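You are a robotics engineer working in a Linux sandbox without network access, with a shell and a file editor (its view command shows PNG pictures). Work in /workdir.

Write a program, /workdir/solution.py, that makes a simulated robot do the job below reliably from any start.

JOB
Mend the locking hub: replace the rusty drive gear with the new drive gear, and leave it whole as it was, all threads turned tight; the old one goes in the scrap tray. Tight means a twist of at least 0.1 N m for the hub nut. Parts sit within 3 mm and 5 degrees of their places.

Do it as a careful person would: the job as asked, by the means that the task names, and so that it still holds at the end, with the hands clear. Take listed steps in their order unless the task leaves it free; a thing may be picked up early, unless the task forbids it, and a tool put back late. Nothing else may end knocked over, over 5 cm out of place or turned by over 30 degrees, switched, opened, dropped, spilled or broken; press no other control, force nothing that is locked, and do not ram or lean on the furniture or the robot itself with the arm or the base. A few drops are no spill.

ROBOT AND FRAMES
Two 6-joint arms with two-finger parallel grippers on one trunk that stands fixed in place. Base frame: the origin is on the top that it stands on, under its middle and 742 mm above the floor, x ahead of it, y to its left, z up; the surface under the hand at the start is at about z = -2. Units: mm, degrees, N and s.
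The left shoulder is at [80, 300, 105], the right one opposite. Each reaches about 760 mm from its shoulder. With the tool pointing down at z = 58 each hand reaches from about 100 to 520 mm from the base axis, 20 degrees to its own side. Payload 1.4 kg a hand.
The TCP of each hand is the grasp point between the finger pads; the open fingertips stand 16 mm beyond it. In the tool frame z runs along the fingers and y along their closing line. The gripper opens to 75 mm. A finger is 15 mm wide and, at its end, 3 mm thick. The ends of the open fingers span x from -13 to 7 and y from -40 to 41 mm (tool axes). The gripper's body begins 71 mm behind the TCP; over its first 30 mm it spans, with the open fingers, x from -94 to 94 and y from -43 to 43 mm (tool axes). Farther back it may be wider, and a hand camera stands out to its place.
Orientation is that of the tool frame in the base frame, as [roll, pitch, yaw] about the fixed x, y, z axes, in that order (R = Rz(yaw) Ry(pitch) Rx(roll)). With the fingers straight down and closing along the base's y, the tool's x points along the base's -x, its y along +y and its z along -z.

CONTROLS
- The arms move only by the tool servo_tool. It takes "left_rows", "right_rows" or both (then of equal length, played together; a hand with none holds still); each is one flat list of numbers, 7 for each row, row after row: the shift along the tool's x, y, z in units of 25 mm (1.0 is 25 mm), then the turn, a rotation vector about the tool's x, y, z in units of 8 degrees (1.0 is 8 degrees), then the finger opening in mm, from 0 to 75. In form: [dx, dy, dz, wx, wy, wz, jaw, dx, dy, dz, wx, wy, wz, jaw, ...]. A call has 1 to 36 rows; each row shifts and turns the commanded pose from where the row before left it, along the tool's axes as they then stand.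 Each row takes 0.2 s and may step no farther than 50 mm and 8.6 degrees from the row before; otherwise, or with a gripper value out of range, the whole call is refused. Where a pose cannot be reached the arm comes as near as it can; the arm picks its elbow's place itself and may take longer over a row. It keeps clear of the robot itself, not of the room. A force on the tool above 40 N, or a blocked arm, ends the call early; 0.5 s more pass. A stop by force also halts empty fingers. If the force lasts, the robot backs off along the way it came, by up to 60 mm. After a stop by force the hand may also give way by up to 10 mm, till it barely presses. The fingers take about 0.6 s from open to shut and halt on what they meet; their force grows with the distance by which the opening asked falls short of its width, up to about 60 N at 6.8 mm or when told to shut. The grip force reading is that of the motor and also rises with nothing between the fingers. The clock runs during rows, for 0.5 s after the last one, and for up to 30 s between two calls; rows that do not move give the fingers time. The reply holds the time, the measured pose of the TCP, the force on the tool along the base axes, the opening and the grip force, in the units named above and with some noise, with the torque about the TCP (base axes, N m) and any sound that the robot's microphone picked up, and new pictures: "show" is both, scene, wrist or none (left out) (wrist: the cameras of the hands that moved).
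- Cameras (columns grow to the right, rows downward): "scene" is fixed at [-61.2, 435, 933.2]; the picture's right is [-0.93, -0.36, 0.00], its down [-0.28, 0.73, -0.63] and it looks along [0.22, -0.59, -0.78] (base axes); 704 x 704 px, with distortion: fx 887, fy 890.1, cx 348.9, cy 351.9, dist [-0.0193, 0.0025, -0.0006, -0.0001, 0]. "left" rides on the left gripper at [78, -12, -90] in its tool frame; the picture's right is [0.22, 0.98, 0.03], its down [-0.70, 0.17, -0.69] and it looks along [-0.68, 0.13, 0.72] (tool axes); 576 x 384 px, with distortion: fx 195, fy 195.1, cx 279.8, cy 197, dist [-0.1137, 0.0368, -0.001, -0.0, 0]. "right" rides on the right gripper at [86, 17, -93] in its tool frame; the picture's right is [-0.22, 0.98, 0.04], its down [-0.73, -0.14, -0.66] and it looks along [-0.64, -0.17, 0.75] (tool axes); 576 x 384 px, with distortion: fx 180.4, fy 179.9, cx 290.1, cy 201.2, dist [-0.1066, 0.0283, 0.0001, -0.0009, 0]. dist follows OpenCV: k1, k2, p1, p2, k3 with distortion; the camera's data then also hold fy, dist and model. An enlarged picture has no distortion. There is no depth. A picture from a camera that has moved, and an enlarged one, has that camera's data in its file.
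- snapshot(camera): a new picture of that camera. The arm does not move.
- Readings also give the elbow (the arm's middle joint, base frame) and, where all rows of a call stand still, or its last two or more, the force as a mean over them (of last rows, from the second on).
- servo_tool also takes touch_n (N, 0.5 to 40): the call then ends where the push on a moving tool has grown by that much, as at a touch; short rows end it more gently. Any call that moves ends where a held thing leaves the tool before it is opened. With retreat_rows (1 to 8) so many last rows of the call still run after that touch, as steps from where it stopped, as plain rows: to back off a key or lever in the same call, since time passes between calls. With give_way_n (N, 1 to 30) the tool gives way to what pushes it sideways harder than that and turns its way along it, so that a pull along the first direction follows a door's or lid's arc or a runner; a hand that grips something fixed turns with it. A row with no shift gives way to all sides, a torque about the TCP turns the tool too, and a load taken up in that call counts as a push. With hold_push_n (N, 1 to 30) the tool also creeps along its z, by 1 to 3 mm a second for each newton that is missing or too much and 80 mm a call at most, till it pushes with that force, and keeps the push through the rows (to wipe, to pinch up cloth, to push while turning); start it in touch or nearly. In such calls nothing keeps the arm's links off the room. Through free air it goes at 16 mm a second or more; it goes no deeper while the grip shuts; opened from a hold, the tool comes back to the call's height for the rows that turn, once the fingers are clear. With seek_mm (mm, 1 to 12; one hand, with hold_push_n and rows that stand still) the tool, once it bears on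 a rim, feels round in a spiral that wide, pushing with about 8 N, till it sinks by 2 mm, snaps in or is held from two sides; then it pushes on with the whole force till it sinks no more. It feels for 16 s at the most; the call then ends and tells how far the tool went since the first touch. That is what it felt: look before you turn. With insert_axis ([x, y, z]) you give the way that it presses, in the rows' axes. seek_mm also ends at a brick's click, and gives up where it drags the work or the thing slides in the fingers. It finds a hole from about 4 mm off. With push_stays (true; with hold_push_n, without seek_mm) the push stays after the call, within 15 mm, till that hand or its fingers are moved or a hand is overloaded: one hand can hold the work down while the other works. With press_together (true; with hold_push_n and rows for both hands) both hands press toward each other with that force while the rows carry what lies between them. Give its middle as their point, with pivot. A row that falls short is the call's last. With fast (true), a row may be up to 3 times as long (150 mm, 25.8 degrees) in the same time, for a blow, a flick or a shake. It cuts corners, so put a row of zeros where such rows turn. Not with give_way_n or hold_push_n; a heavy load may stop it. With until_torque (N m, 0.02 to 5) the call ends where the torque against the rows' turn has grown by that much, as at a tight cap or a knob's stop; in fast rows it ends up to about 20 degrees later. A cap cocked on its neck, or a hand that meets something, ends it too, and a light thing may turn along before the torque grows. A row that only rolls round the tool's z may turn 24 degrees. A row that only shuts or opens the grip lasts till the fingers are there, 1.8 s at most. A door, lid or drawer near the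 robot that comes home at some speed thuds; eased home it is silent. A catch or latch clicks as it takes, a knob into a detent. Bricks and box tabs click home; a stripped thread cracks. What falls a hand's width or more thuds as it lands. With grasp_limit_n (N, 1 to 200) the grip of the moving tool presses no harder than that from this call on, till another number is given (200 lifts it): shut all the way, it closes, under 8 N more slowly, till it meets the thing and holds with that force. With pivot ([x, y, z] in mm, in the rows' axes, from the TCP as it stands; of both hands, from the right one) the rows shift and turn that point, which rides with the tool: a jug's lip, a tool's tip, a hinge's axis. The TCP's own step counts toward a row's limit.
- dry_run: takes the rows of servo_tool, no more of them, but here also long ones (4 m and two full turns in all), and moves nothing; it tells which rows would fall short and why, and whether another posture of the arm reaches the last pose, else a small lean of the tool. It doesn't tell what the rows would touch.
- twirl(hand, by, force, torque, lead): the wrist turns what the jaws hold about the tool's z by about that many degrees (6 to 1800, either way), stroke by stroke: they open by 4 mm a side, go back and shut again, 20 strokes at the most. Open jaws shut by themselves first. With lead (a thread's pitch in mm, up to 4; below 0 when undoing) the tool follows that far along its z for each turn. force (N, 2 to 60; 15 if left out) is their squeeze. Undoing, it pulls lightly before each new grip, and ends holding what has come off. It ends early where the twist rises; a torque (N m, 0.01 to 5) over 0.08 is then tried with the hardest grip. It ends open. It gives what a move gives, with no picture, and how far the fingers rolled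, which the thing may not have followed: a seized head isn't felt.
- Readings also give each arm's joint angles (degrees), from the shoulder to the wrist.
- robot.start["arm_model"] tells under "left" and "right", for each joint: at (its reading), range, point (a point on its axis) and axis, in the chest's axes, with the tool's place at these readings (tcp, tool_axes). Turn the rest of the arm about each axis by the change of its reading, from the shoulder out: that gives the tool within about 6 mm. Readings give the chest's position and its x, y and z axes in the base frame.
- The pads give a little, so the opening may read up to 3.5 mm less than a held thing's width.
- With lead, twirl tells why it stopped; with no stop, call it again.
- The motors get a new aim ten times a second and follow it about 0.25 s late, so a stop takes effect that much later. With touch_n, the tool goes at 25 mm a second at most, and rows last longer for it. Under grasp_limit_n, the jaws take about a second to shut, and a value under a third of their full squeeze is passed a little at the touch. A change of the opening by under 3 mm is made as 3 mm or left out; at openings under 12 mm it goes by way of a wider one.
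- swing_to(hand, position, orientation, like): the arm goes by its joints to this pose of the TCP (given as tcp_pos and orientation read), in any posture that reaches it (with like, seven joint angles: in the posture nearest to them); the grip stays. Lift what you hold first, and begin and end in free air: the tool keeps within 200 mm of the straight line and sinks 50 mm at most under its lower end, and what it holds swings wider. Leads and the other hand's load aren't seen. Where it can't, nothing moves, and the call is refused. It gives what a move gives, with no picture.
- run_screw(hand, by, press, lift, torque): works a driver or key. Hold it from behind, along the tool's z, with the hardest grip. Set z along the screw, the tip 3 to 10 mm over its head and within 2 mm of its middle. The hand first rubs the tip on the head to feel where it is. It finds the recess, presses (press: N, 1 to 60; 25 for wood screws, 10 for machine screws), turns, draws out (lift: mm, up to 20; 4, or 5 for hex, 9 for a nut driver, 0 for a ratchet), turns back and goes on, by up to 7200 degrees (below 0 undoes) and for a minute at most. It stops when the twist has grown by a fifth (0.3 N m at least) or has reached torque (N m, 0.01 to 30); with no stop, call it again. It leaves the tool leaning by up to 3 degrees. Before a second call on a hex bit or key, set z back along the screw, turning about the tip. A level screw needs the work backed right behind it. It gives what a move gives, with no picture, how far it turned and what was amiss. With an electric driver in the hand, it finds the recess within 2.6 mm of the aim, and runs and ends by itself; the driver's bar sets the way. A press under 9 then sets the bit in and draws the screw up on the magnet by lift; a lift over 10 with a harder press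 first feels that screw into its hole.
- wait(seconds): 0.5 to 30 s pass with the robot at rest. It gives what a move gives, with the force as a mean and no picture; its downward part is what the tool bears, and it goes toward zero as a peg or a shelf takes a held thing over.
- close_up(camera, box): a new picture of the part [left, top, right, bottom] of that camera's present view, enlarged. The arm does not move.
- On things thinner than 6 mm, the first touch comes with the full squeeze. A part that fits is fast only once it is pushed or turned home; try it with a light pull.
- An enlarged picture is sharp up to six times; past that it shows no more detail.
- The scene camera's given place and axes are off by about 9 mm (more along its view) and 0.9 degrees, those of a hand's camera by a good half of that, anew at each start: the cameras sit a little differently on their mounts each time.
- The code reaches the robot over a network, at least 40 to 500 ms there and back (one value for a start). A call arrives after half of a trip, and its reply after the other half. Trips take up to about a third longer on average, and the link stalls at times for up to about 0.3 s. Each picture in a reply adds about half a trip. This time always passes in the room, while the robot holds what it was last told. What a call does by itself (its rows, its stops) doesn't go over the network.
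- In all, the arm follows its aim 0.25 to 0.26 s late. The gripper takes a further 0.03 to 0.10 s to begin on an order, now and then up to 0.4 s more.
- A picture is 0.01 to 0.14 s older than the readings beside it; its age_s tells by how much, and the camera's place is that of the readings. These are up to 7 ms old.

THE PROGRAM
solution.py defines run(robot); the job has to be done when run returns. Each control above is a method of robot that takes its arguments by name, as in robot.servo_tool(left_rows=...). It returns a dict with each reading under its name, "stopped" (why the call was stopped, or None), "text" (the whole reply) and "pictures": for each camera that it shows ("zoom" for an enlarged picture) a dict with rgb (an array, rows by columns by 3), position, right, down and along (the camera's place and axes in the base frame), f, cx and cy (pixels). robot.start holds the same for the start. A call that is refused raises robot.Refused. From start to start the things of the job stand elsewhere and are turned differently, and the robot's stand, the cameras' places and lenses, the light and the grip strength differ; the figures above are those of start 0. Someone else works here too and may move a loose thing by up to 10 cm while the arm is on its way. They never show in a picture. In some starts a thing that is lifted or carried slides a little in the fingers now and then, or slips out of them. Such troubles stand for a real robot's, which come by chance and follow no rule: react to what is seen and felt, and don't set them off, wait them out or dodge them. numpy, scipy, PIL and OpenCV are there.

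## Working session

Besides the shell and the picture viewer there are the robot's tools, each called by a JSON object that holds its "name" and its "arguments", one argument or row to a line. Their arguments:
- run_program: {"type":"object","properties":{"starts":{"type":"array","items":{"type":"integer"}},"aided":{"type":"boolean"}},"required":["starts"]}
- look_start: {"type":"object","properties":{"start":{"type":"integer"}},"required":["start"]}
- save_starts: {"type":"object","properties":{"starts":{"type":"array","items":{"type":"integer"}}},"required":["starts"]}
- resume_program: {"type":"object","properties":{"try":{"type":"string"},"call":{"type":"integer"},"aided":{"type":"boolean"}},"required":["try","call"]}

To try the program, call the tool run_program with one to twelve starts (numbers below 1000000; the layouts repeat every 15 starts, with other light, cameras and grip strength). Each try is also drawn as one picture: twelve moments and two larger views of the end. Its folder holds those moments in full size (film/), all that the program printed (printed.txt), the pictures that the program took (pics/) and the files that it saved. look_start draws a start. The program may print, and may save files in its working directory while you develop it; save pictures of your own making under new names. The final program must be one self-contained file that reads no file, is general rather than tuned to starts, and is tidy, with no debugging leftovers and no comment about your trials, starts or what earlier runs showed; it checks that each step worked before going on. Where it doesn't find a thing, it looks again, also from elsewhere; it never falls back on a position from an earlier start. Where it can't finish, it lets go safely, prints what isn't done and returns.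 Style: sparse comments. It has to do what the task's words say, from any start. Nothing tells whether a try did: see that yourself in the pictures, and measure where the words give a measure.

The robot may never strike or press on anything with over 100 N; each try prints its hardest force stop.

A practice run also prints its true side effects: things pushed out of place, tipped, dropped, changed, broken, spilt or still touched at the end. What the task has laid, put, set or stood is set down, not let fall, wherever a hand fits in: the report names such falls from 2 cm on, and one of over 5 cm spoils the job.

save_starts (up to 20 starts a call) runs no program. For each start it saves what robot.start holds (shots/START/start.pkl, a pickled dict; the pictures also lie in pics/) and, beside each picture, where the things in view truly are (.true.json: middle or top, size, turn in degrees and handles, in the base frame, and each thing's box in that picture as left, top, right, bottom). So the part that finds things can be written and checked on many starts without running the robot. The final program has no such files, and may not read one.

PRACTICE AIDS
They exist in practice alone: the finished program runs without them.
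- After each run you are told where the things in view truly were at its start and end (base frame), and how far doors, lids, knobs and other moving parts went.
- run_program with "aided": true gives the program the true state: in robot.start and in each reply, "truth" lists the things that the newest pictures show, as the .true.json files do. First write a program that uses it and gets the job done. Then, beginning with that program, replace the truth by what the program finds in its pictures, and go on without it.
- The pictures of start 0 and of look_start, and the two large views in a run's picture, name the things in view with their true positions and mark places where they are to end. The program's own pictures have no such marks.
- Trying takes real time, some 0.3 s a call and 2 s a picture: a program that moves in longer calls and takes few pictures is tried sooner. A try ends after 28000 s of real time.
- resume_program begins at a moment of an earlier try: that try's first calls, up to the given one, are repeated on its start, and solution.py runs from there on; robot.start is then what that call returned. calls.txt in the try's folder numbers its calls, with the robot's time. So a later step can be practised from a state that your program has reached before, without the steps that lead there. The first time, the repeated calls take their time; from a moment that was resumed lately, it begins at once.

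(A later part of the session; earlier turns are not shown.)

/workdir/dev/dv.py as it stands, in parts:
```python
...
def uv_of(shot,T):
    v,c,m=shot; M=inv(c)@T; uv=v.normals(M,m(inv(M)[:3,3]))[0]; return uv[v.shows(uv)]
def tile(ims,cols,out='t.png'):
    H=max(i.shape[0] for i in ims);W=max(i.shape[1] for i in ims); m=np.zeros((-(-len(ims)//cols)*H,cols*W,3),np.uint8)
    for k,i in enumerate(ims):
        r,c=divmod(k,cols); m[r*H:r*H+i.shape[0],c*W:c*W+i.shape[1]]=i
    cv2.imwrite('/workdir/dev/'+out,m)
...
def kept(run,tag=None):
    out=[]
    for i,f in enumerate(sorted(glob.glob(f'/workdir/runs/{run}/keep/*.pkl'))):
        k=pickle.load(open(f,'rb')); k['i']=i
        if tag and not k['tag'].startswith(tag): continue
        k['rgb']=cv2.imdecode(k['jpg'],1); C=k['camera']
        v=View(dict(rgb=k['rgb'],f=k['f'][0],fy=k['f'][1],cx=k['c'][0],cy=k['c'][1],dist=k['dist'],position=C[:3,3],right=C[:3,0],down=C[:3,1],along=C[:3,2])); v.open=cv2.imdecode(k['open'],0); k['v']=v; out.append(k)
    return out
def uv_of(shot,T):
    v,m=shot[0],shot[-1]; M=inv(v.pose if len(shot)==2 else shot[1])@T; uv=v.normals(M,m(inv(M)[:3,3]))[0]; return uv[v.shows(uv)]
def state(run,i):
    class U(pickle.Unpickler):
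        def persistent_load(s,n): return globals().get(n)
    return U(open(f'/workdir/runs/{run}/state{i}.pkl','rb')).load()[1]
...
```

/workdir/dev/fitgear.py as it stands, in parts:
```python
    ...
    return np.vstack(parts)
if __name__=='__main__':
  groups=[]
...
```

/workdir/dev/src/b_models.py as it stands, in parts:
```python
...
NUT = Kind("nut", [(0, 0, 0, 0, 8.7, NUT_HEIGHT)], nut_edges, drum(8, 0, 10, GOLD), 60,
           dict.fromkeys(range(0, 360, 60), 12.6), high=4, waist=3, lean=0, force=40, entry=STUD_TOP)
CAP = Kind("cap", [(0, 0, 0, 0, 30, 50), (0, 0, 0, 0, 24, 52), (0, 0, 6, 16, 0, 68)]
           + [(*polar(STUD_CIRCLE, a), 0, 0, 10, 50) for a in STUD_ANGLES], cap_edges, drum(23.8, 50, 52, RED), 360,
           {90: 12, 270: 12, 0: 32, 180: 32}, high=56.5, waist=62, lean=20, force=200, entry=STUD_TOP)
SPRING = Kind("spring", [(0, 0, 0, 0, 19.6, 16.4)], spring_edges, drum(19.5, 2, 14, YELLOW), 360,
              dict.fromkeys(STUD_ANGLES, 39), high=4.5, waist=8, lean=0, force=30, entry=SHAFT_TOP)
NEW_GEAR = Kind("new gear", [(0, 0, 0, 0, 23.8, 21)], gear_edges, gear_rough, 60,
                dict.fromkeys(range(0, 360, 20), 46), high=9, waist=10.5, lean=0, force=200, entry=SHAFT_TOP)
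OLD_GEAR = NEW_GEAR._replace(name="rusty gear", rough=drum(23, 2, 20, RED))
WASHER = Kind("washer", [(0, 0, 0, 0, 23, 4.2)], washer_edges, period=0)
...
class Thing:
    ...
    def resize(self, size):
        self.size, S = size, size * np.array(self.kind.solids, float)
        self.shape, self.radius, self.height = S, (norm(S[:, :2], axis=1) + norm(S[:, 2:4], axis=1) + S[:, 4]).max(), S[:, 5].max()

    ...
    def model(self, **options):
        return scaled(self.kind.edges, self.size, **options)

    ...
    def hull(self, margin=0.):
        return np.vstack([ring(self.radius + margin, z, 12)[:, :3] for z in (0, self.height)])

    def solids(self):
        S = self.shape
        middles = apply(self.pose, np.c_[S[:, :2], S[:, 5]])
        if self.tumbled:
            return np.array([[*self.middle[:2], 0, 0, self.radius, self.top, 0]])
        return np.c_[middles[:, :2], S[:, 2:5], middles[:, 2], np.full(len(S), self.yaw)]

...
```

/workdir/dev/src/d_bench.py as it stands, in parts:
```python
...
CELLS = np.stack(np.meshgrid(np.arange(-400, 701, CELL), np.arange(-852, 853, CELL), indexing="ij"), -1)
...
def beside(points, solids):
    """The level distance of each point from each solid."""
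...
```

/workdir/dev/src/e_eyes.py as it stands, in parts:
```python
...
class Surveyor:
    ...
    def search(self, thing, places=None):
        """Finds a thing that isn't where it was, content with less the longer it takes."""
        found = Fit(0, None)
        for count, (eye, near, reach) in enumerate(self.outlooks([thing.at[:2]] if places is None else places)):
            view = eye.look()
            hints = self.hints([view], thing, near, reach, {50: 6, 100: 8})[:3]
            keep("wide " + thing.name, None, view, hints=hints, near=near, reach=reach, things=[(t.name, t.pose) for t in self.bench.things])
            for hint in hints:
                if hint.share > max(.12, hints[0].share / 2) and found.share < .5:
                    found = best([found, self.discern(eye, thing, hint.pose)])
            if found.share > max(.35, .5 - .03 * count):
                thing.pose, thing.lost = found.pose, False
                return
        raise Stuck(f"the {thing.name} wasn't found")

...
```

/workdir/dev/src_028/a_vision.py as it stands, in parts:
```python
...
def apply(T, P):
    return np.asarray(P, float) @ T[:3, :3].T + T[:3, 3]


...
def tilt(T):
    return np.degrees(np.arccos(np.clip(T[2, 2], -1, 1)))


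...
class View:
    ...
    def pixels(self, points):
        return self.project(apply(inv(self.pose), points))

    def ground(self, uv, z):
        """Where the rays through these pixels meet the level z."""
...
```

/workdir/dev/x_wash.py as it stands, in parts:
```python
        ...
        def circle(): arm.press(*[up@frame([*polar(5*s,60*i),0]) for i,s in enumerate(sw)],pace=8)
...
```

{"name": "run_program", "arguments": {
  "starts": [16,19,20,23,26,27,28,24],
  "aided": true
}}

```text
start 16: the program ran to its end; ended at 134 s after 65 calls; force stops 0; side effects: none; picture: runs/029_start16/film.png
truly, at the start (base frame, mm): new drive gear middle [203.0, -135.0, 6.0], turned 111.0 degrees; hub cap middle [134.0, 50.0, 86.0], turned 82.0 degrees; hub nut middle [105.0, 54.0, 109.0], turned 142.0 degrees; hub nut middle [156.0, 14.0, 107.0], turned 82.0 degrees; hub nut middle [165.0, 78.0, 108.0], turned -47.0 degrees; scrap top [250.0, 434.0, -1.0], turned 105.0 degrees; scrap tray middle [250.0, 434.0, 9.0], turned 105.0 degrees
truly, at the end (base frame, mm): new drive gear middle [203.0, -135.0, 6.0], turned 111.0 degrees; hub cap middle [134.0, 50.0, 86.0], turned 82.0 degrees; hub nut middle [105.0, 54.0, 109.0], turned 142.0 degrees; hub nut middle [156.0, 14.0, 107.0], turned 82.0 degrees; hub nut middle [165.0, 78.0, 108.0], turned -47.0 degrees; scrap top [250.0, 434.0, -1.0], turned 105.0 degrees; scrap tray middle [250.0, 434.0, 9.0], turned 105.0 degrees; washer rest middle [9.0, -175.0, 8.0], turned 32.0 degrees; leaflet middle [-168.0, 43.0, 123.0], turned 88.0 degrees
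finding the things (f'keep/{_K[0]:03d}.pkl', 'wb')); _K[0] += 1
    ~~~~~~~~~~~^^^^^^^^^^^^^^^^^^^^^^^^^^^^^^^^^^^^^^^^
_pickle.PicklingError: Can't pickle <class '<run_path>.Fit'>: import of module '<run_path>' failed

start 19: the program ran to its end; ended at 150 s after 65 calls; force stops 0; side effects: none; picture: runs/029_start19/film.png
truly, at the start (base frame, mm): new drive gear middle [145.0, 40.0, 7.0], turned -103.0 degrees; hub cap middle [153.0, -127.0, 92.0], turned -95.0 degrees; hub nut middle [184.0, -130.0, 118.0], turned -153.0 degrees; hub nut middle [128.0, -90.0, 116.0], turned 78.0 degrees; hub nut middle [121.0, -159.0, 115.0], turned -95.0 degrees; scrap top [117.0, -516.0, 0.0], turned -86.0 degrees; leaflet middle [435.0, -210.0, 136.0], turned -93.0 degrees; brake cleaner can middle [557.0, 425.0, 96.0], turned -106.0 degrees; brake cleaner can cap middle [557.0, 425.0, 189.0], turned -106.0 degrees; scrap tray middle [117.0, -516.0, 10.0], turned -86.0 degrees; washer rest middle [273.0, 19.0, 10.0], turned -118.0 degrees; wheel studs box middle [429.0, -666.0, 21.0], turned -86.0 degrees; oxygen sensor box middle [791.0, 308.0, 25.0], turned 13.0 degrees
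truly, at the end (base frame, mm): new drive gear middle [145.0, 40.0, 7.0], turned -103.0 degrees; hub cap middle [153.0, -127.0, 92.0], turned -95.0 degrees; hub nut middle [184.0, -130.0, 118.0], turned -153.0 degrees; hub nut middle [128.0, -90.0, 116.0], turned 78.0 degrees; hub nut middle [121.0, -159.0, 115.0], turned -95.0 degrees; scrap top [117.0, -516.0, 0.0], turned -86.0 degrees; washer rest middle [273.0, 19.0, 10.0], turned -118.0 degrees; leaflet middle [435.0, -210.0, 136.0], turned -93.0 degrees; brake cleaner can cap middle [557.0, 425.0, 189.0], turned -106.0 degrees; brake cleaner can middle [557.0, 425.0, 96.0], turned -106.0 degrees
finding the things (f'keep/{_K[0]:03d}.pkl', 'wb')); _K[0] += 1
    ~~~~~~~~~~~^^^^^^^^^^^^^^^^^^^^^^^^^^^^^^^^^^^^^^^^
_pickle.PicklingError: Can't pickle <class '<run_path>.Fit'>: import of module '<run_path>' failed

start 20: the program ran to its end; ended at 135 s after 65 calls; force stops 0; side effects: none; picture: runs/029_start20/film.png
truly, at the start (base frame, mm): new drive gear middle [146.0, 47.0, 0.0], turned -63.0 degrees; hub cap middle [183.0, -156.0, 76.0], turned -88.0 degrees; hub nut middle [211.0, -155.0, 98.0], turned -167.0 degrees; hub nut middle [156.0, -126.0, 99.0], turned 77.0 degrees; hub nut middle [158.0, -188.0, 97.0], turned -88.0 degrees; scrap top [288.0, -534.0, -6.0], turned -51.0 degrees; brake cleaner can middle [563.0, 375.0, 96.0], turned -51.0 degrees; brake cleaner can cap middle [563.0, 375.0, 195.0], turned -51.0 degrees; leaflet middle [478.0, -140.0, 130.0], turned -91.0 degrees; scrap tray middle [288.0, -534.0, 5.0], turned -51.0 degrees; washer rest middle [280.0, 38.0, 2.0], turned -117.0 degrees; oxygen sensor box middle [742.0, 426.0, 19.0], turned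 100.0 degrees
truly, at the end (base frame, mm): new drive gear middle [146.0, 47.0, 0.0], turned -63.0 degrees; hub cap middle [183.0, -156.0, 76.0], turned -88.0 degrees; hub nut middle [211.0, -155.0, 98.0], turned -167.0 degrees; hub nut middle [156.0, -126.0, 99.0], turned 77.0 degrees; hub nut middle [158.0, -188.0, 97.0], turned -88.0 degrees; scrap top [288.0, -534.0, -6.0], turned -51.0 degrees; washer rest middle [280.0, 38.0, 2.0], turned -117.0 degrees; leaflet middle [478.0, -140.0, 130.0], turned -91.0 degrees; brake cleaner can cap middle [563.0, 375.0, 195.0], turned -51.0 degrees; brake cleaner can middle [563.0, 375.0, 96.0], turned -51.0 degrees
finding the things (f'keep/{_K[0]:03d}.pkl', 'wb')); _K[0] += 1
    ~~~~~~~~~~~^^^^^^^^^^^^^^^^^^^^^^^^^^^^^^^^^^^^^^^^
_pickle.PicklingError: Can't pickle <class '<run_path>.Fit'>: import of module '<run_path>' failed

start 23: the program ran to its end; ended at 138 s after 65 calls; force stops 0; side effects: none; picture: runs/029_start23/film.png
truly, at the start (base frame, mm): new drive gear middle [-17.0, 118.0, 1.0], turned -81.0 degrees; hub cap middle [192.0, -42.0, 74.0], turned -78.0 degrees; hub nut middle [218.0, -36.0, 96.0], turned -144.0 degrees; hub nut middle [161.0, -18.0, 96.0], turned -6.0 degrees; hub nut middle [173.0, -76.0, 97.0], turned -97.0 degrees; washer rest middle [275.0, 204.0, 3.0], turned 148.0 degrees; brake cleaner can middle [476.0, 548.0, 93.0], turned -84.0 degrees; scrap tray middle [194.0, -428.0, 5.0], turned -91.0 degrees; brake cleaner can cap middle [476.0, 548.0, 189.0], turned -84.0 degrees; leaflet middle [490.0, 26.0, 124.0], turned -92.0 degrees; wheel studs box middle [676.0, -455.0, 18.0], turned -55.0 degrees
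truly, at the end (base frame, mm): new drive gear middle [-17.0, 118.0, 1.0], turned -81.0 degrees; hub cap middle [192.0, -42.0, 74.0], turned -78.0 degrees; hub nut middle [218.0, -36.0, 96.0], turned -144.0 degrees; hub nut middle [161.0, -18.0, 96.0], turned -6.0 degrees; hub nut middle [173.0, -76.0, 97.0], turned -97.0 degrees; scrap top [194.0, -428.0, -5.0], turned -91.0 degrees; scrap tray middle [194.0, -428.0, 5.0], turned -91.0 degrees; washer rest middle [275.0, 204.0, 3.0], turned 148.0 degrees
finding the things (f'keep/{_K[0]:03d}.pkl', 'wb')); _K[0] += 1
    ~~~~~~~~~~~^^^^^^^^^^^^^^^^^^^^^^^^^^^^^^^^^^^^^^^^
_pickle.PicklingError: Can't pickle <class '<run_path>.Fit'>: import of module '<run_path>' failed

start 26: the program ran to its end; ended at 134 s after 64 calls; force stops 0; side effects: none; picture: runs/029_start26/film.png
truly, at the start (base frame, mm): new drive gear middle [234.0, 269.0, 4.0], turned -85.0 degrees; hub cap middle [199.0, 136.0, 77.0], turned -99.0 degrees; hub nut middle [226.0, 132.0, 98.0], turned -142.0 degrees; hub nut middle [179.0, 170.0, 97.0], turned -99.0 degrees; hub nut middle [170.0, 111.0, 99.0], turned 58.0 degrees; scrap top [135.0, -133.0, -2.0], turned -110.0 degrees; washer rest middle [322.0, 268.0, 6.0], turned -73.0 degrees; wheel studs box middle [484.0, -395.0, 18.0], turned -66.0 degrees; leaflet middle [469.0, 136.0, 128.0], turned -101.0 degrees; headlamp bulb box middle [667.0, -396.0, 51.0], turned 118.0 degrees; scrap tray middle [135.0, -133.0, 9.0], turned -110.0 degrees; headlamp bulb box middle [695.0, -536.0, 51.0], turned 80.0 degrees; brake cleaner can middle [692.0, 583.0, 100.0], turned -131.0 degrees; brake cleaner can cap middle [692.0, 583.0, 200.0], turned -131.0 degrees
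truly, at the end (base frame, mm): new drive gear middle [234.0, 269.0, 4.0], turned -85.0 degrees; hub cap middle [199.0, 136.0, 77.0], turned -99.0 degrees; hub nut middle [226.0, 132.0, 98.0], turned -142.0 degrees; hub nut middle [179.0, 170.0, 97.0], turned -99.0 degrees; hub nut middle [170.0, 111.0, 99.0], turned 58.0 degrees; scrap top [135.0, -133.0, -2.0], turned -110.0 degrees; wheel studs box middle [484.0, -395.0, 18.0], turned -66.0 degrees; scrap tray middle [135.0, -133.0, 9.0], turned -110.0 degrees; washer rest middle [322.0, 268.0, 6.0], turned -73.0 degrees; leaflet middle [469.0, 136.0, 128.0], turned -101.0 degrees
finding the things (f'keep/{_K[0]:03d}.pkl', 'wb')); _K[0] += 1
    ~~~~~~~~~~~^^^^^^^^^^^^^^^^^^^^^^^^^^^^^^^^^^^^^^^^
_pickle.PicklingError: Can't pickle <class '<run_path>.Fit'>: import of module '<run_path>' failed

start 27: the program ran to its end; ended at 131 s after 64 calls; force stops 0; side effects: none; picture: runs/029_start27/film.png
truly, at the start (base frame, mm): new drive gear middle [144.0, -31.0, 7.0], turned -80.0 degrees; hub cap middle [176.0, -166.0, 81.0], turned -92.0 degrees; hub nut middle [204.0, -166.0, 103.0], turned 63.0 degrees; hub nut middle [152.0, -134.0, 103.0], turned 150.0 degrees; hub nut middle [150.0, -195.0, 102.0], turned -92.0 degrees; scrap top [82.0, -515.0, 1.0], turned -102.0 degrees; brake cleaner can middle [533.0, 327.0, 102.0], turned -132.0 degrees; leaflet middle [457.0, -288.0, 135.0], turned -83.0 degrees; brake cleaner can cap middle [533.0, 327.0, 202.0], turned -132.0 degrees; washer rest middle [295.0, 60.0, 9.0], turned 99.0 degrees; scrap tray middle [82.0, -515.0, 11.0], turned -102.0 degrees; oxygen sensor box middle [774.0, 320.0, 29.0], turned 84.0 degrees
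truly, at the end (base frame, mm): new drive gear middle [144.0, -31.0, 7.0], turned -80.0 degrees; hub cap middle [176.0, -166.0, 81.0], turned -92.0 degrees; hub nut middle [204.0, -166.0, 103.0], turned 63.0 degrees; hub nut middle [152.0, -134.0, 103.0], turned 150.0 degrees; hub nut middle [150.0, -195.0, 102.0], turned -92.0 degrees; scrap top [82.0, -515.0, 1.0], turned -102.0 degrees; leaflet middle [457.0, -288.0, 135.0], turned -83.0 degrees; brake cleaner can cap middle [533.0, 327.0, 202.0], turned -132.0 degrees; brake cleaner can middle [533.0, 327.0, 102.0], turned -132.0 degrees; washer rest middle [295.0, 60.0, 9.0], turned 99.0 degrees; scrap tray middle [82.0, -515.0, 11.0], turned -102.0 degrees
finding the things (f'keep/{_K[0]:03d}.pkl', 'wb')); _K[0] += 1
    ~~~~~~~~~~~^^^^^^^^^^^^^^^^^^^^^^^^^^^^^^^^^^^^^^^^
_pickle.PicklingError: Can't pickle <class '<run_path>.Fit'>: import of module '<run_path>' failed

start 28: the program ran to its end; ended at 155 s after 64 calls; force stops 0; side effects: none; picture: runs/029_start28/film.png
truly, at the start (base frame, mm): new drive gear middle [137.0, 112.0, 10.0], turned -106.0 degrees; hub cap middle [191.0, -122.0, 84.0], turned -86.0 degrees; hub nut middle [218.0, -120.0, 106.0], turned -108.0 degrees; hub nut middle [164.0, -93.0, 106.0], turned -47.0 degrees; hub nut middle [168.0, -154.0, 104.0], turned -86.0 degrees; scrap top [239.0, -365.0, 4.0], turned -73.0 degrees; leaflet middle [491.0, -197.0, 125.0], turned -77.0 degrees; scrap tray middle [239.0, -365.0, 14.0], turned -73.0 degrees; brake cleaner can middle [495.0, 495.0, 104.0], turned -132.0 degrees; brake cleaner can cap middle [495.0, 495.0, 203.0], turned -132.0 degrees; washer rest middle [290.0, 43.0, 12.0], turned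 90.0 degrees; wheel studs box middle [585.0, -587.0, 25.0], turned -53.0 degrees; oxygen sensor box middle [739.0, 476.0, 30.0], turned 32.0 degrees
truly, at the end (base frame, mm): new drive gear middle [137.0, 112.0, 10.0], turned -106.0 degrees; hub cap middle [191.0, -122.0, 84.0], turned -86.0 degrees; hub nut middle [218.0, -120.0, 106.0], turned -108.0 degrees; hub nut middle [164.0, -93.0, 106.0], turned -47.0 degrees; hub nut middle [168.0, -154.0, 104.0], turned -86.0 degrees; scrap top [239.0, -365.0, 4.0], turned -73.0 degrees; scrap tray middle [239.0, -365.0, 14.0], turned -73.0 degrees; washer rest middle [290.0, 43.0, 12.0], turned 90.0 degrees; leaflet middle [491.0, -197.0, 125.0], turned -77.0 degrees; wheel studs box middle [585.0, -587.0, 25.0], turned -53.0 degrees
finding the things (f'keep/{_K[0]:03d}.pkl', 'wb')); _K[0] += 1
    ~~~~~~~~~~~^^^^^^^^^^^^^^^^^^^^^^^^^^^^^^^^^^^^^^^^
_pickle.PicklingError: Can't pickle <class '<run_path>.Fit'>: import of module '<run_path>' failed

start 24: the program ran to its end; ended at 140 s after 65 calls; force stops 0; side effects: none; picture: runs/029_start24/film.png
truly, at the start (base frame, mm): new drive gear middle [133.0, -9.0, 2.0], turned -100.0 degrees; hub cap middle [190.0, -121.0, 76.0], turned -87.0 degrees; hub nut middle [216.0, -120.0, 98.0], turned -147.0 degrees; hub nut middle [163.0, -93.0, 96.0], turned -87.0 degrees; hub nut middle [166.0, -153.0, 97.0], turned -124.0 degrees; scrap top [274.0, -542.0, -3.0], turned -124.0 degrees; leaflet middle [481.0, -166.0, 123.0], turned -78.0 degrees; brake cleaner can middle [564.0, 396.0, 98.0], turned -29.0 degrees; brake cleaner can cap middle [564.0, 396.0, 198.0], turned -29.0 degrees; washer rest middle [279.0, 115.0, 4.0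], turned -109.0 degrees; scrap tray middle [274.0, -542.0, 7.0], turned -124.0 degrees; wheel studs box middle [613.0, -656.0, 16.0], turned -100.0 degrees
truly, at the end (base frame, mm): new drive gear middle [133.0, -9.0, 2.0], turned -100.0 degrees; hub cap middle [190.0, -121.0, 76.0], turned -87.0 degrees; hub nut middle [216.0, -120.0, 98.0], turned -147.0 degrees; hub nut middle [163.0, -93.0, 96.0], turned -87.0 degrees; hub nut middle [166.0, -153.0, 97.0], turned -124.0 degrees; scrap top [274.0, -542.0, -3.0], turned -124.0 degrees; washer rest middle [279.0, 115.0, 4.0], turned -109.0 degrees; brake cleaner can cap middle [564.0, 396.0, 198.0], turned -29.0 degrees; brake cleaner can middle [564.0, 396.0, 98.0], turned -29.0 degrees; leaflet middle [481.0, -166.0, 123.0], turned -78.0 degrees
finding the things (f'keep/{_K[0]:03d}.pkl', 'wb')); _K[0] += 1
    ~~~~~~~~~~~^^^^^^^^^^^^^^^^^^^^^^^^^^^^^^^^^^^^^^^^
_pickle.PicklingError: Can't pickle <class '<run_path>.Fit'>: import of module '<run_path>' failed
```

```bash
cd /workdir/dev; sed -i 's/hints=hints, near/hints=[tuple(h) for h in hints], near/' src/e_eyes.py; sed '/^def extra/,$d' x_drop.py > x_d1.py; echo 'def extra(job): drills(job,job.nuts[0],5)' >> x_d1.py; ./mk None 3 x_d1.py
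```

```text
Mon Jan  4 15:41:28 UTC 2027
```

{"name": "run_program", "arguments": {
  "starts": [20],
  "aided": true
}}

```text
start 20: the program ran to its end; ended at 798 s after 450 calls; force stops 0; side effects: none; picture: runs/030_start20/film.png
truly, at the start (base frame, mm): new drive gear middle [146.0, 47.0, 0.0], turned -63.0 degrees; hub cap middle [183.0, -156.0, 76.0], turned -88.0 degrees; hub nut middle [211.0, -155.0, 98.0], turned -167.0 degrees; hub nut middle [156.0, -126.0, 99.0], turned 77.0 degrees; hub nut middle [158.0, -188.0, 97.0], turned -88.0 degrees; scrap top [288.0, -534.0, -6.0], turned -51.0 degrees; brake cleaner can middle [563.0, 375.0, 96.0], turned -51.0 degrees; brake cleaner can cap middle [563.0, 375.0, 195.0], turned -51.0 degrees; leaflet middle [478.0, -140.0, 130.0], turned -91.0 degrees; scrap tray middle [288.0, -534.0, 5.0], turned -51.0 degrees; washer rest middle [280.0, 38.0, 2.0], turned -117.0 degrees; oxygen sensor box middle [742.0, 426.0, 19.0], turned 100.0 degrees
truly, at the end (base frame, mm): new drive gear middle [146.0, 47.0, 0.0], turned -63.0 degrees; hub cap middle [183.0, -156.0, 76.0], turned -88.0 degrees; hub nut middle [295.0, -299.0, -4.0], turned -90.0 degrees; hub nut middle [156.0, -126.0, 99.0], turned 77.0 degrees; hub nut middle [158.0, -188.0, 97.0], turned -88.0 degrees; scrap top [288.0, -534.0, -6.0], turned -51.0 degrees; scrap tray middle [288.0, -534.0, 5.0], turned -51.0 degrees; leaflet middle [492.0, -141.0, 130.0], turned -91.0 degrees; brake cleaner can cap middle [563.0, 375.0, 195.0], turned -51.0 degrees; brake cleaner can middle [563.0, 375.0, 96.0], turned -51.0 degrees; washer rest middle [279.0, 40.0, 2.0], turned -119.0 degrees
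```

```bash
cd /workdir/runs; grep -v '^   #' 030_start20/log.txt | grep -E '^(discern|DROP|TROUBLE|FETCH|PARKED|pulled|picked|lowered|Trace|<run|[A-Z][a-z]*Error)' | cut -c1-170; grep -h ^fingers 029_start19/log.txt
```

```text
discern new gear right 0.76 [148.    51.     5.46] [145.38  55.55   2.58] 0.56 ('T', [146.0, 47.0, 0.0], -63.0, 0)
pulled 0.15
pulled 0.39
pulled 8.1
lowered -3.04
picked nut 11.7 12.05
FETCHED nut
DROP nut [ 207.32 -159.64  191.93] hub [ 183.39 -149.86   -3.63] ('T', [158.0, -188.0, 97.0], -88.0, 0)
discern nut right 0.65 [ 334.14 -152.81    0.67] [ 335.7  -150.03    0.46] 0.43 ('T', [329.0, -160.0, -4.0], -148.0, 0)
picked nut 11.6 12.05
FETCHED nut
DROP nut [ 219.43 -156.59  181.92] hub [ 183.39 -149.86   -3.63] ('T', [156.0, -126.0, 99.0], 77.0, 0)
discern nut right 0.58 [ 318.42 -120.52    4.95] [ 317.56 -119.26    3.86] 102.89 ('T', [313.0, -127.0, -2.0], -80.0, 103)
picked nut 15.6 14.64
lowered -2.17
discern nut right 0.31 [ 242.48 -572.45   32.24] [ 245.5  -575.81   32.81] 73.85 ('T', [251.0, -375.0, -2.0], -31.0, 103)
discern nut right 0.24 [ 266.4  -369.27    0.67] [ 265.23 -371.76    3.7 ] 74.62 ('T', [251.0, -375.0, -2.0], -31.0, 103)
discern nut right 0.23 [ 276.96 -463.71   22.95] [ 274.67 -467.03   22.83] 55.54 ('T', [251.0, -375.0, -2.0], -31.0, 103)
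discern nut right 0.29 [ 269.4  -366.27    0.67] [ 271.61 -372.08   -0.38] 99.84 ('T', [251.0, -375.0, -2.0], -31.0, 103)
discern nut right 0.19 [ 275.48 -105.7     4.24] [ 276.12 -109.9     2.94] 100.67 ('T', [156.0, -126.0, 99.0], 77.0, 0)
discern nut right 0.24 [ 443.19 -321.33    4.24] [ 442.55 -321.84    3.51] 1.14 ('T', [251.0, -375.0, -2.0], -31.0, 103)
discern nut right 0.38 [ 269.4  -369.27    0.67] [ 267.16 -371.61    0.6 ] 95.07 ('T', [251.0, -375.0, -2.0], -31.0, 103)
discern nut right 0.15 [ 309.64 -595.69   24.24] [ 304.56 -604.08   26.74] 97.42 ('T', [251.0, -375.0, -2.0], -31.0, 103)
discern nut right 0.13 [ 391.63 -524.62   20.24] [ 399.63 -521.86   20.7 ] 33.67 ('T', [251.0, -375.0, -2.0], -31.0, 103)
discern nut scene 0.21 [ 268.81 -359.19    4.95] [ 265.33 -359.03    5.84] 0.43 ('T', [251.0, -375.0, -2.0], -31.0, 103)
discern nut scene 0.24 [ 473.4  -330.27    0.67] [ 475.78 -339.13    0.59] 104.38 ('T', [251.0, -375.0, -2.0], -31.0, 103)
discern nut scene 0.17 [ 270.22 -601.01    8.24] [ 264.98 -598.08    9.88] 99.62 ('T', [251.0, -375.0, -2.0], -31.0, 103)
discern nut scene 0.22 [ 267.42 -358.92    4.95] [ 267.59 -358.36    5.62] 54.12 ('T', [251.0, -375.0, -2.0], -31.0, 103)
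discern nut scene 0.25 [ 475.   -330.      0.67] [ 474.38 -337.83    1.66] 102.34 ('T', [251.0, -375.0, -2.0], -31.0, 103)
discern nut scene 0.18 [ 217.73 -524.73   36.24] [ 211.68 -520.52   36.37] 106.91 ('T', [251.0, -375.0, -2.0], -31.0, 103)
discern nut right 0.48 [ 268.   -372.      0.67] [ 267.83 -371.02    2.66] 95.75 ('T', [251.0, -375.0, -2.0], -31.0, 103)
discern nut right 0.14 [ 368.8  -464.38    8.24] [ 369.37 -451.09    7.19] 0.05 ('T', [251.0, -375.0, -2.0], -31.0, 103)
discern nut right 0.14 [ 266.75 -599.76   22.95] [ 272.36 -607.25   25.79] 48.02 ('T', [251.0, -375.0, -2.0], -31.0, 103)
picked nut 15.6 14.64
lowered -2.66
discern nut right 0.68 [ 266.85 -363.6     4.95] [ 270.81 -363.6     0.54] 0.55 ('T', [256.0, -369.0, -4.0], 0.0, 0)
picked nut 11.9 12.05
FETCHED nut
DROP nut [ 219.48 -145.56  119.9 ] hub [ 183.39 -149.86   -3.63] ('T', [156.0, -126.0, 99.0], 77.0, 0)
discern nut right 0.61 [365.58 -32.57   4.95] [368.95 -26.47   0.98] 0.47 ('T', [369.0, -37.0, -4.0], -78.0, 0)
picked nut 11.7 12.05
FETCHED nut
DROP nut [273.92 -97.21 135.88] hub [ 183.39 -149.86   -3.63] ('T', [156.0, -126.0, 99.0], 77.0, 0)
discern nut right 0.23 [151.64  40.8   22.95] [155.69  47.04  24.44] 0.15 ('T', [156.0, -126.0, 99.0], 77.0, 0)
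discern nut right 0.33 [ 267.67 -166.25   10.24] [ 270.2  -173.25    9.63] 78.75 ('T', [158.0, -188.0, 97.0], -88.0, 0)
discern nut right 0.3 [230.06 -74.01  10.24] [227.2  -77.57   9.13] 110.5 ('T', [156.0, -126.0, 99.0], 77.0, 0)
discern nut right 0.3 [ 209.29 -143.44  104.95] [ 205.51 -144.57  102.35] 54.11 ('T', [156.0, -126.0, 99.0], 77.0, 0)
discern nut right 0.28 [188.07 -63.97  10.24] [182.18 -65.08  13.03] 99.22 ('T', [156.0, -126.0, 99.0], 77.0, 0)
discern nut right 0.27 [170.47 -66.9   10.24] [181.07 -65.13  12.75] 99.15 ('T', [156.0, -126.0, 99.0], 77.0, 0)
discern nut right 0.29 [191.39 -70.33  22.24] [183.06 -69.94  19.52] 101.78 ('T', [156.0, -126.0, 99.0], 77.0, 0)
discern nut right 0.16 [ 269.26 -147.11   10.24] [ 269.1  -145.74   10.82] 102.68 ('T', [156.0, -126.0, 99.0], 77.0, 0)
discern nut right 0.19 [ 266.33 -129.5    10.24] [ 269.07 -140.57   10.93] 96.41 ('T', [156.0, -126.0, 99.0], 77.0, 0)
discern nut scene 0.2 [142.08  52.92  22.95] [140.4   47.57  23.41] 0.15 ('T', [156.0, -126.0, 99.0], 77.0, 0)
discern nut scene 0.17 [ 259.84 -176.55   22.24] [ 252.61 -170.15   21.93] 0.07 ('T', [158.0, -188.0, 97.0], -88.0, 0)
discern nut scene 0.15 [  98.82 -155.17   10.24] [  97.54 -159.41   10.32] 102.67 ('T', [156.0, -126.0, 99.0], 77.0, 0)
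discern nut scene 0.25 [ 475.   -330.      0.67] [ 475.87 -338.97    0.67] 104.21 ('T', [158.0, -188.0, 97.0], -88.0, 0)
discern nut scene 0.2 [ 217.73 -524.73   36.24] [ 211.72 -519.8    37.51] 49.05 ('T', [158.0, -188.0, 97.0], -88.0, 0)
discern nut scene 0.18 [144.3   53.41  22.95] [156.48  54.55  23.77] 0.24 ('T', [156.0, -126.0, 99.0], 77.0, 0)
discern nut right 0.14 [ 368.83 -464.39    8.24] [ 373.11 -455.01    8.15] 0.09 ('T', [158.0, -188.0, 97.0], -88.0, 0)
discern nut right 0.14 [ 269.48 -603.92   20.95] [ 272.71 -608.67   21.96] 49.75 ('T', [158.0, -188.0, 97.0], -88.0, 0)
discern nut right 0.16 [ 305.83 -598.77   28.95] [ 295.96 -609.86   30.86] 48.18 ('T', [158.0, -188.0, 97.0], -88.0, 0)
discern nut right 0.32 [ 192.42 -232.86   10.24] [ 194.13 -236.33    9.39] 100.97 ('T', [158.0, -188.0, 97.0], -88.0, 0)
discern nut right 0.13 [ 309.54 -436.3    18.95] [ 311.28 -432.57   18.06] 109.44 ('T', [158.0, -188.0, 97.0], -88.0, 0)
discern nut right 0.2 [ 193.11 -155.07  106.95] [ 197.64 -153.09  108.47] 99.81 ('T', [156.0, -126.0, 99.0], 77.0, 0)
discern nut right 0.29 [ 503.33 -328.8     4.95] [ 505.36 -337.42    4.89] 98.71 ('T', [158.0, -188.0, 97.0], -88.0, 0)
discern nut right 0.65 [321.08 211.97   4.95] [323.17 215.17   4.31] 0.45 ('T', [334.0, 205.0, -4.0], 1.0, 0)
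picked nut 15.5 12.05
TROUBLE the fingers missed the nut 15 ['fetch', 'bring', 'pick']
picked nut 11.7 12.05
lowered -4.53
picked nut 11.8 12.05
FETCHED nut
DROP nut [ 207.38 -103.03  152.63] hub [ 183.39 -149.86   -3.63] ('T', [156.0, -126.0, 99.0], 77.0, 0)
discern nut right 0.48 [231.25  35.01   4.95] [228.47  36.14   4.59] 103.22 ('T', [231.0, 26.0, -2.0], -43.0, 103)
discern nut right 0.21 [ 175.55 -148.66  108.95] [ 180.69 -155.91  110.22] 0.41 ('T', [156.0, -126.0, 99.0], 77.0, 0)
discern nut right 0.29 [158.3  -67.12  10.24] [148.25 -64.79   8.9 ] 82.83 ('T', [156.0, -126.0, 99.0], 77.0, 0)
discern nut right 0.21 [149.09  50.98  22.95] [152.5   60.2   21.26] 0.67 ('T', [231.0, 26.0, -2.0], -43.0, 103)
discern nut right 0.3 [175.65 -63.61  10.24] [188.51 -61.9   11.06] 95.37 ('T', [231.0, 26.0, -2.0], -43.0, 103)
discern nut right 0.51 [234.89  38.63   0.67] [231.18  35.21   6.65] 102.4 ('T', [231.0, 26.0, -2.0], -43.0, 103)
picked nut 15.6 14.64
lowered -1.44
discern nut right 0.74 [ 330.52 -205.28    4.95] [ 333.57 -202.94    0.14] 0.35 ('T', [323.0, -213.0, -4.0], 35.0, 0)
picked nut 11.8 12.05
lowered -2.81
PARKED nut
fingers 0.96 [ 0.74 -9.47 -0.6  -0.29  0.09 -0.04]
fingers 0.81 [ 0.77 -9.42 -0.3  -0.27  0.29  0.1 ]
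fingers 0.71 [ 0.77 -9.41 -0.1  -0.29  0.38  0.11]
fingers 0.7 [ 0.78 -9.38 -0.1  -0.35  0.36 -0.  ]
fingers 0.9 [-2.87  5.71  7.16  0.29 -0.05 -0.5 ]
fingers 0.77 [-2.79  5.77  7.37  0.25  0.01 -0.45]
fingers 0.78 [-2.76  5.74  7.28  0.23  0.04 -0.52]
```

```bash
cd /workdir/dev; cat > sd.py <<'EOF'
from dv import *
KIND={'nut':NUT,'spring':SPRING,'cap':CAP,'new gear':NEW_GEAR,'rusty gear':OLD_GEAR,'washer':WASHER}
def crop(k,pose=None,px=230,txt=''):
    t=Thing(KIND[k['tag'].replace('dis ','')],k['fit'] if pose is None else pose,k['s']); v=k['v']; uv=v.pixels(apply(t.pose,t.hull(2))); c=uv.mean(0); r=max(np.ptp(uv,axis=0))*.6; z=px/2/r
    im=cv2.warpAffine(np.ascontiguousarray(v.rgb[...,::-1]),np.array([[z,0,px/2-z*c[0]],[0,z,px/2-z*c[1]]]),(px,px),flags=cv2.INTER_CUBIC)
    for p in uv_of((v,t.model()),t.pose): cv2.circle(im,tuple(int(x) for x in np.round(((p-c)*z+px/2)*16)),11,(0,255,0),-1,cv2.LINE_AA,4)
    cv2.putText(im,txt or f"{k['i']} {k['share']:.2f} t{tilt(t.pose):.0f}",(4,16),0,.5,(255,255,0),1,cv2.LINE_AA); return im
if __name__=='__main__':
    K=kept(sys.argv[1],sys.argv[2]); K=[k for k in K if eval(sys.argv[3])]; tile([crop(k) for k in K[:32]],8)
EOF
python3 sd.py 030_start20 'dis nut' "k['share']>.285 or norm(k['middle'][:2]-(267,-367))<12"; awk '/DROP nut \[ 219.43/,/FETCHED/' ../runs/030_start20/log.txt | grep '^   #' | cut -c1-150 | head -16
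```

```text
   #187 se r 11  t=341 p=244.1,-272.8,200.7 o=-179.0,9.3,-170.8 F=0.2,0.5,0.8 T=0.01,0.02,0.0 j=75.0 g=0.1
   #190 se r 11  t=347 p=315.0,-135.7,61.3 o=-178.4,-11.8,-164.5 F=-0.8,-1.0,-0.3 T=-0.02,0.01,0.02 j=28.5 g=0.0
   #192 se r 4  t=349 p=313.7,-131.8,35.1 o=-178.5,-12.5,-164.0 F=0.3,-0.4,1.4 T=-0.04,-0.03,0.05 j=28.5 g=0.1
   #193 se r 2  t=350 p=313.8,-130.9,33.4 o=-178.5,-12.6,-163.9 F=-1.6,-1.1,1.2 T=0.01,-0.06,-0.02 j=28.5 g=0.0
   #194 se r 2  t=351 p=315.2,-130.5,32.0 o=-178.5,-12.4,-164.1 F=0.1,0.0,1.6 T=-0.01,-0.11,0.01 j=28.5 g=0.0
   #196 se r 3  t=353 p=315.2,-131.8,20.7 o=-178.5,-12.4,-164.0 F=-1.3,0.4,2.1 T=-0.02,-0.11,-0.02 j=28.5 g=0.1
   #197 se r 2  t=354 p=314.5,-132.2,16.6 o=-178.4,-12.8,-164.0 F=-1.4,-1.1,1.1 T=0.0,-0.2,-0.05 j=28.4 g=0.0
   #198 se r 2  t=355 p=315.6,-131.2,15.1 o=-178.4,-12.6,-163.8 F=-1.0,0.2,2.4 T=-0.03,-0.13,-0.03 j=28.5 g=0.1
   #199 se r 1 grasp_=40 t=356 p=317.3,-130.1,14.1 o=-178.6,-12.2,-163.8 F=-0.4,-0.7,1.5 T=-0.03,0.01,0.0 j=15.6 g=38.0
   #200 se r 9  t=358 p=317.2,-130.8,55.2 o=-178.5,-12.6,-163.8 F=0.6,-0.2,-0.7 T=0.0,-0.01,-0.01 j=15.6 g=37.8
   #202 se r 23  t=364 p=258.9,-363.0,59.0 o=179.2,-38.5,-118.4 F=-0.2,0.2,0.7 T=0.0,0.01,-0.03 j=15.6 g=38.1
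   #205 se r 5  t=366 p=260.2,-362.9,27.0 o=179.6,-38.5,-118.6 F=-0.2,-0.7,-0.2 T=0.05,0.01,0.0 j=15.6 g=38.2
   #206 se r 3  t=367 p=260.7,-363.0,22.7 o=179.5,-38.6,-118.5 F=0.2,0.4,0.0 T=0.01,0.03,-0.02 j=15.6 g=38.2
   #207 se r 3  t=368 p=260.6,-362.9,18.5 o=179.7,-38.5,-118.6 F=0.1,0.0,0.5 T=0.01,0.03,0.02 j=15.6 g=38.3
   #208 se r 3  t=370 p=260.5,-363.2,16.7 o=179.7,-38.6,-118.6 F=-0.5,0.2,2.4 T=0.01,0.02,0.01 j=15.6 g=38.0
   #209 se r 3  t=371 p=260.4,-364.5,16.4 o=179.7,-39.3,-118.3 F=-1.0,1.4,2.5 T=0.02,0.0,0.02 j=15.6 g=37.8
```

View /workdir/dev/t.png

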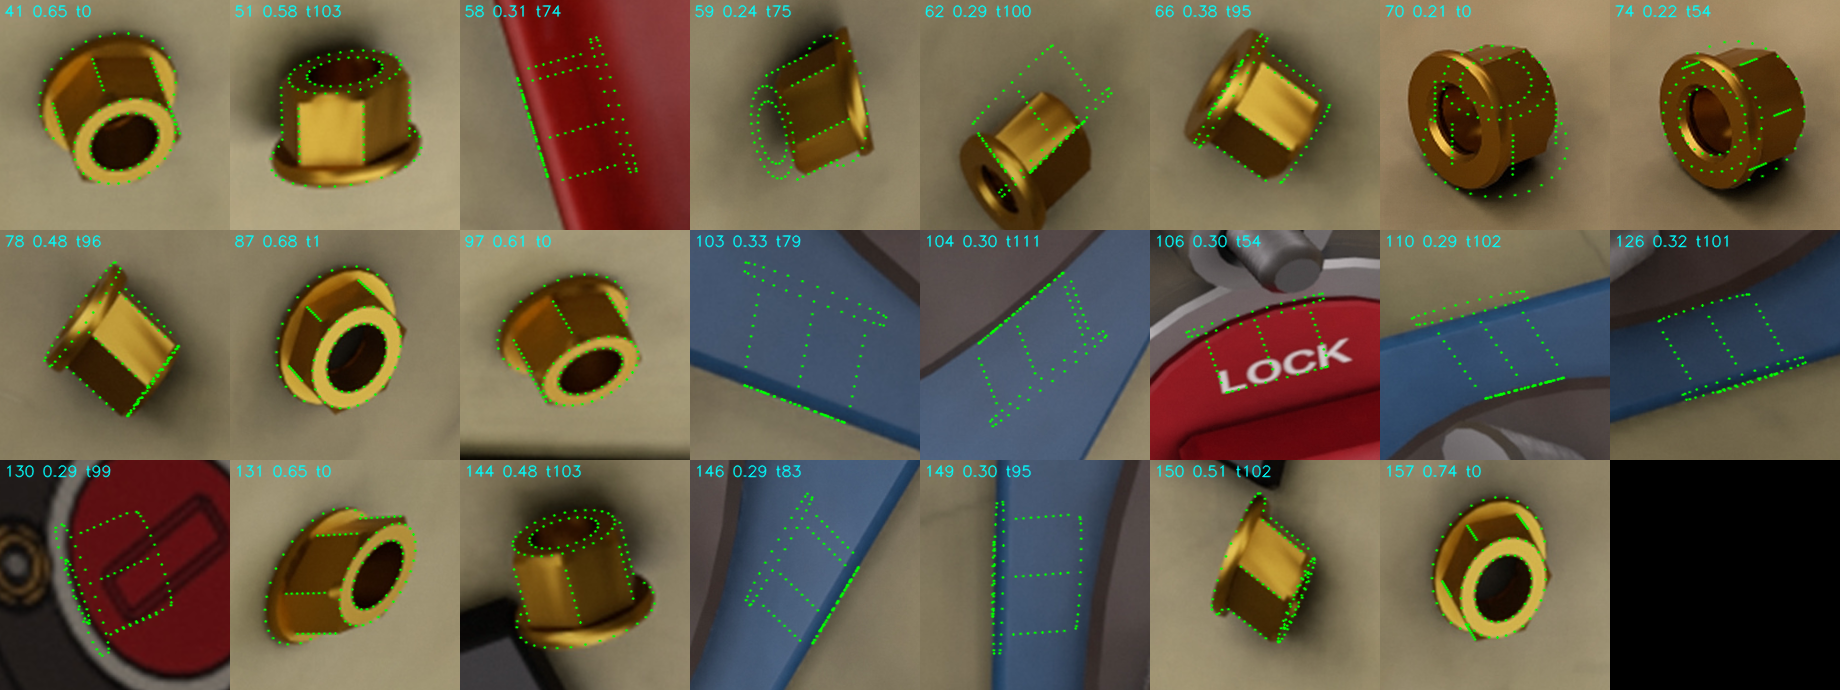

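```bash
cd /workdir/dev; cat > mv.py <<'EOF'
import sys,glob,pickle,numpy as np
for d in sorted(glob.glob('/workdir/runs/'+sys.argv[1]+'*')):
    last={}
    for f in sorted(glob.glob(d+'/keep/*.pkl')):
        k=pickle.load(open(f,'rb'))
        for t in k['truth'] or []:
            n=t['name']
            if 'centre' in t and not any(x in n for x in('nut','gear','spring','hub cap','bronze','box')):
                if n in last and np.linalg.norm(np.subtract(t['centre'],last[n][1]))>1.5: print(d[14:],n,'moved between calls',last[n][0],k['call'],last[n][1],t['centre'],t.get('size'))
                last[n]=(k['call'],t['centre'])
EOF
python3 mv.py 02[78]; python3 mv.py 030
```

```text
030_start20 leaflet moved between calls 191 195 [478.0, -140.0, 130.0] [481.0, -140.0, 130.0] [443.0, 203.0, 280.0]
030_start20 leaflet moved between calls 195 201 [481.0, -140.0, 130.0] [492.0, -141.0, 130.0] [443.0, 203.0, 280.0]
030_start20 washer rest moved between calls 407 413 [280.0, 38.0, 2.0] [279.0, 40.0, 2.0] [58.0, 58.0, 24.0]
```

```bash
cd /workdir/dev; cat > m4.py <<'EOF'
from dv import *
J=state('030_start20',3); b=J.bench; v=kept('030_start20','look')[-1]['v']
im=np.dstack([np.clip(128+b.room,0,255)]*3).astype(np.uint8); im[abs(b.room)<4.5]=(0,0,255); im[beside(CELLS,b.solids()).min(-1)<0]=(255,0,0)
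p=((np.array([317,-119])-CELLS[0,0])/4).astype(int); cv2.circle(im,(int(p[1]),int(p[0])),3,(0,255,0),-1)
im=cv2.resize(im[::-1,::-1],None,fx=2,fy=2,interpolation=0)
tile([cv2.resize(v.rgb[...,::-1],(600,600)),im],2)
EOF
python3 m4.py
```

```text
(no output)
```

View /workdir/dev/t.png

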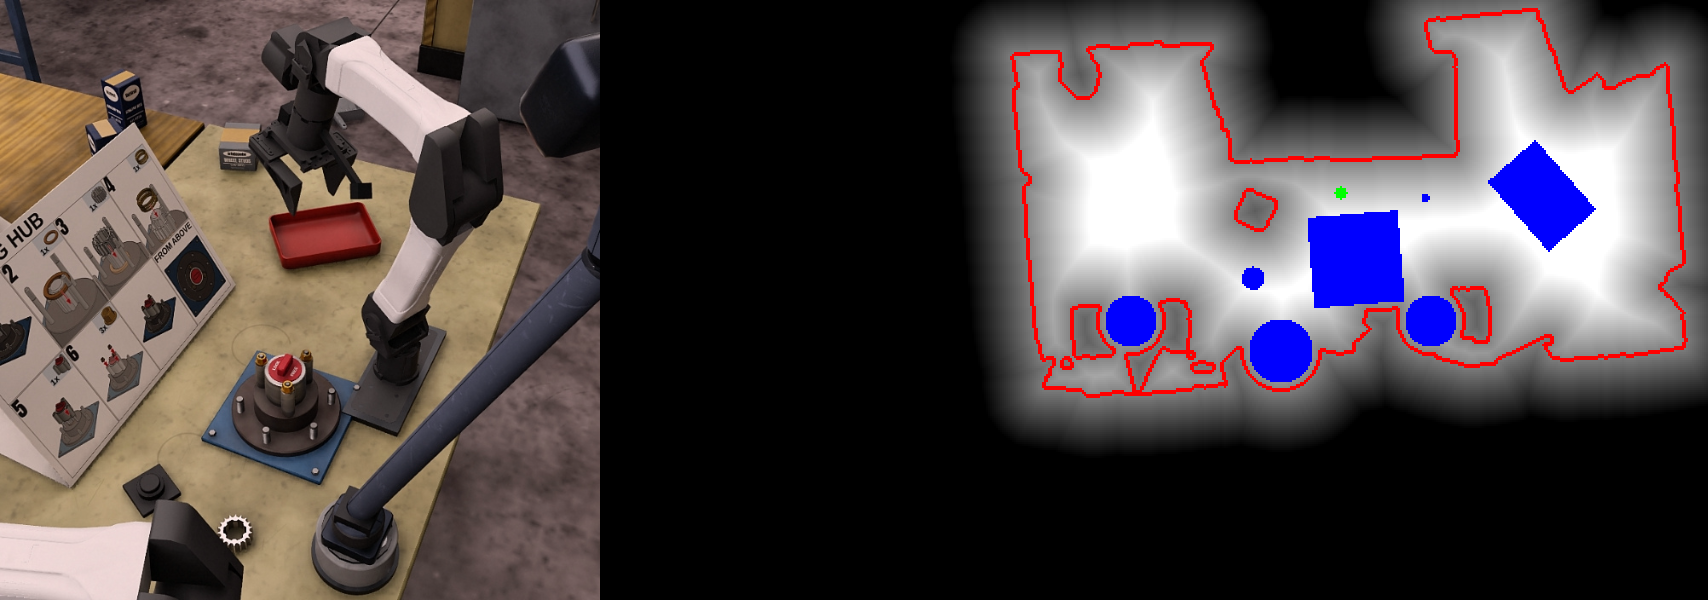

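```bash
cd /workdir/dev; cat > m4.py <<'EOF'
from dv import *
v=kept('030_start20','look')[-1]['v']
k=704/600
print(v.ground(np.array([135,124])*k,275), v.ground(np.array([235,288])*k,-4), v.ground(np.array([71,487])*k,-4))
EOF
python3 m4.py
```

```text
[ 535.82 -330.    275.  ] [ 387.67 -339.22   -4.  ] [377.77  92.56  -4.  ]
```

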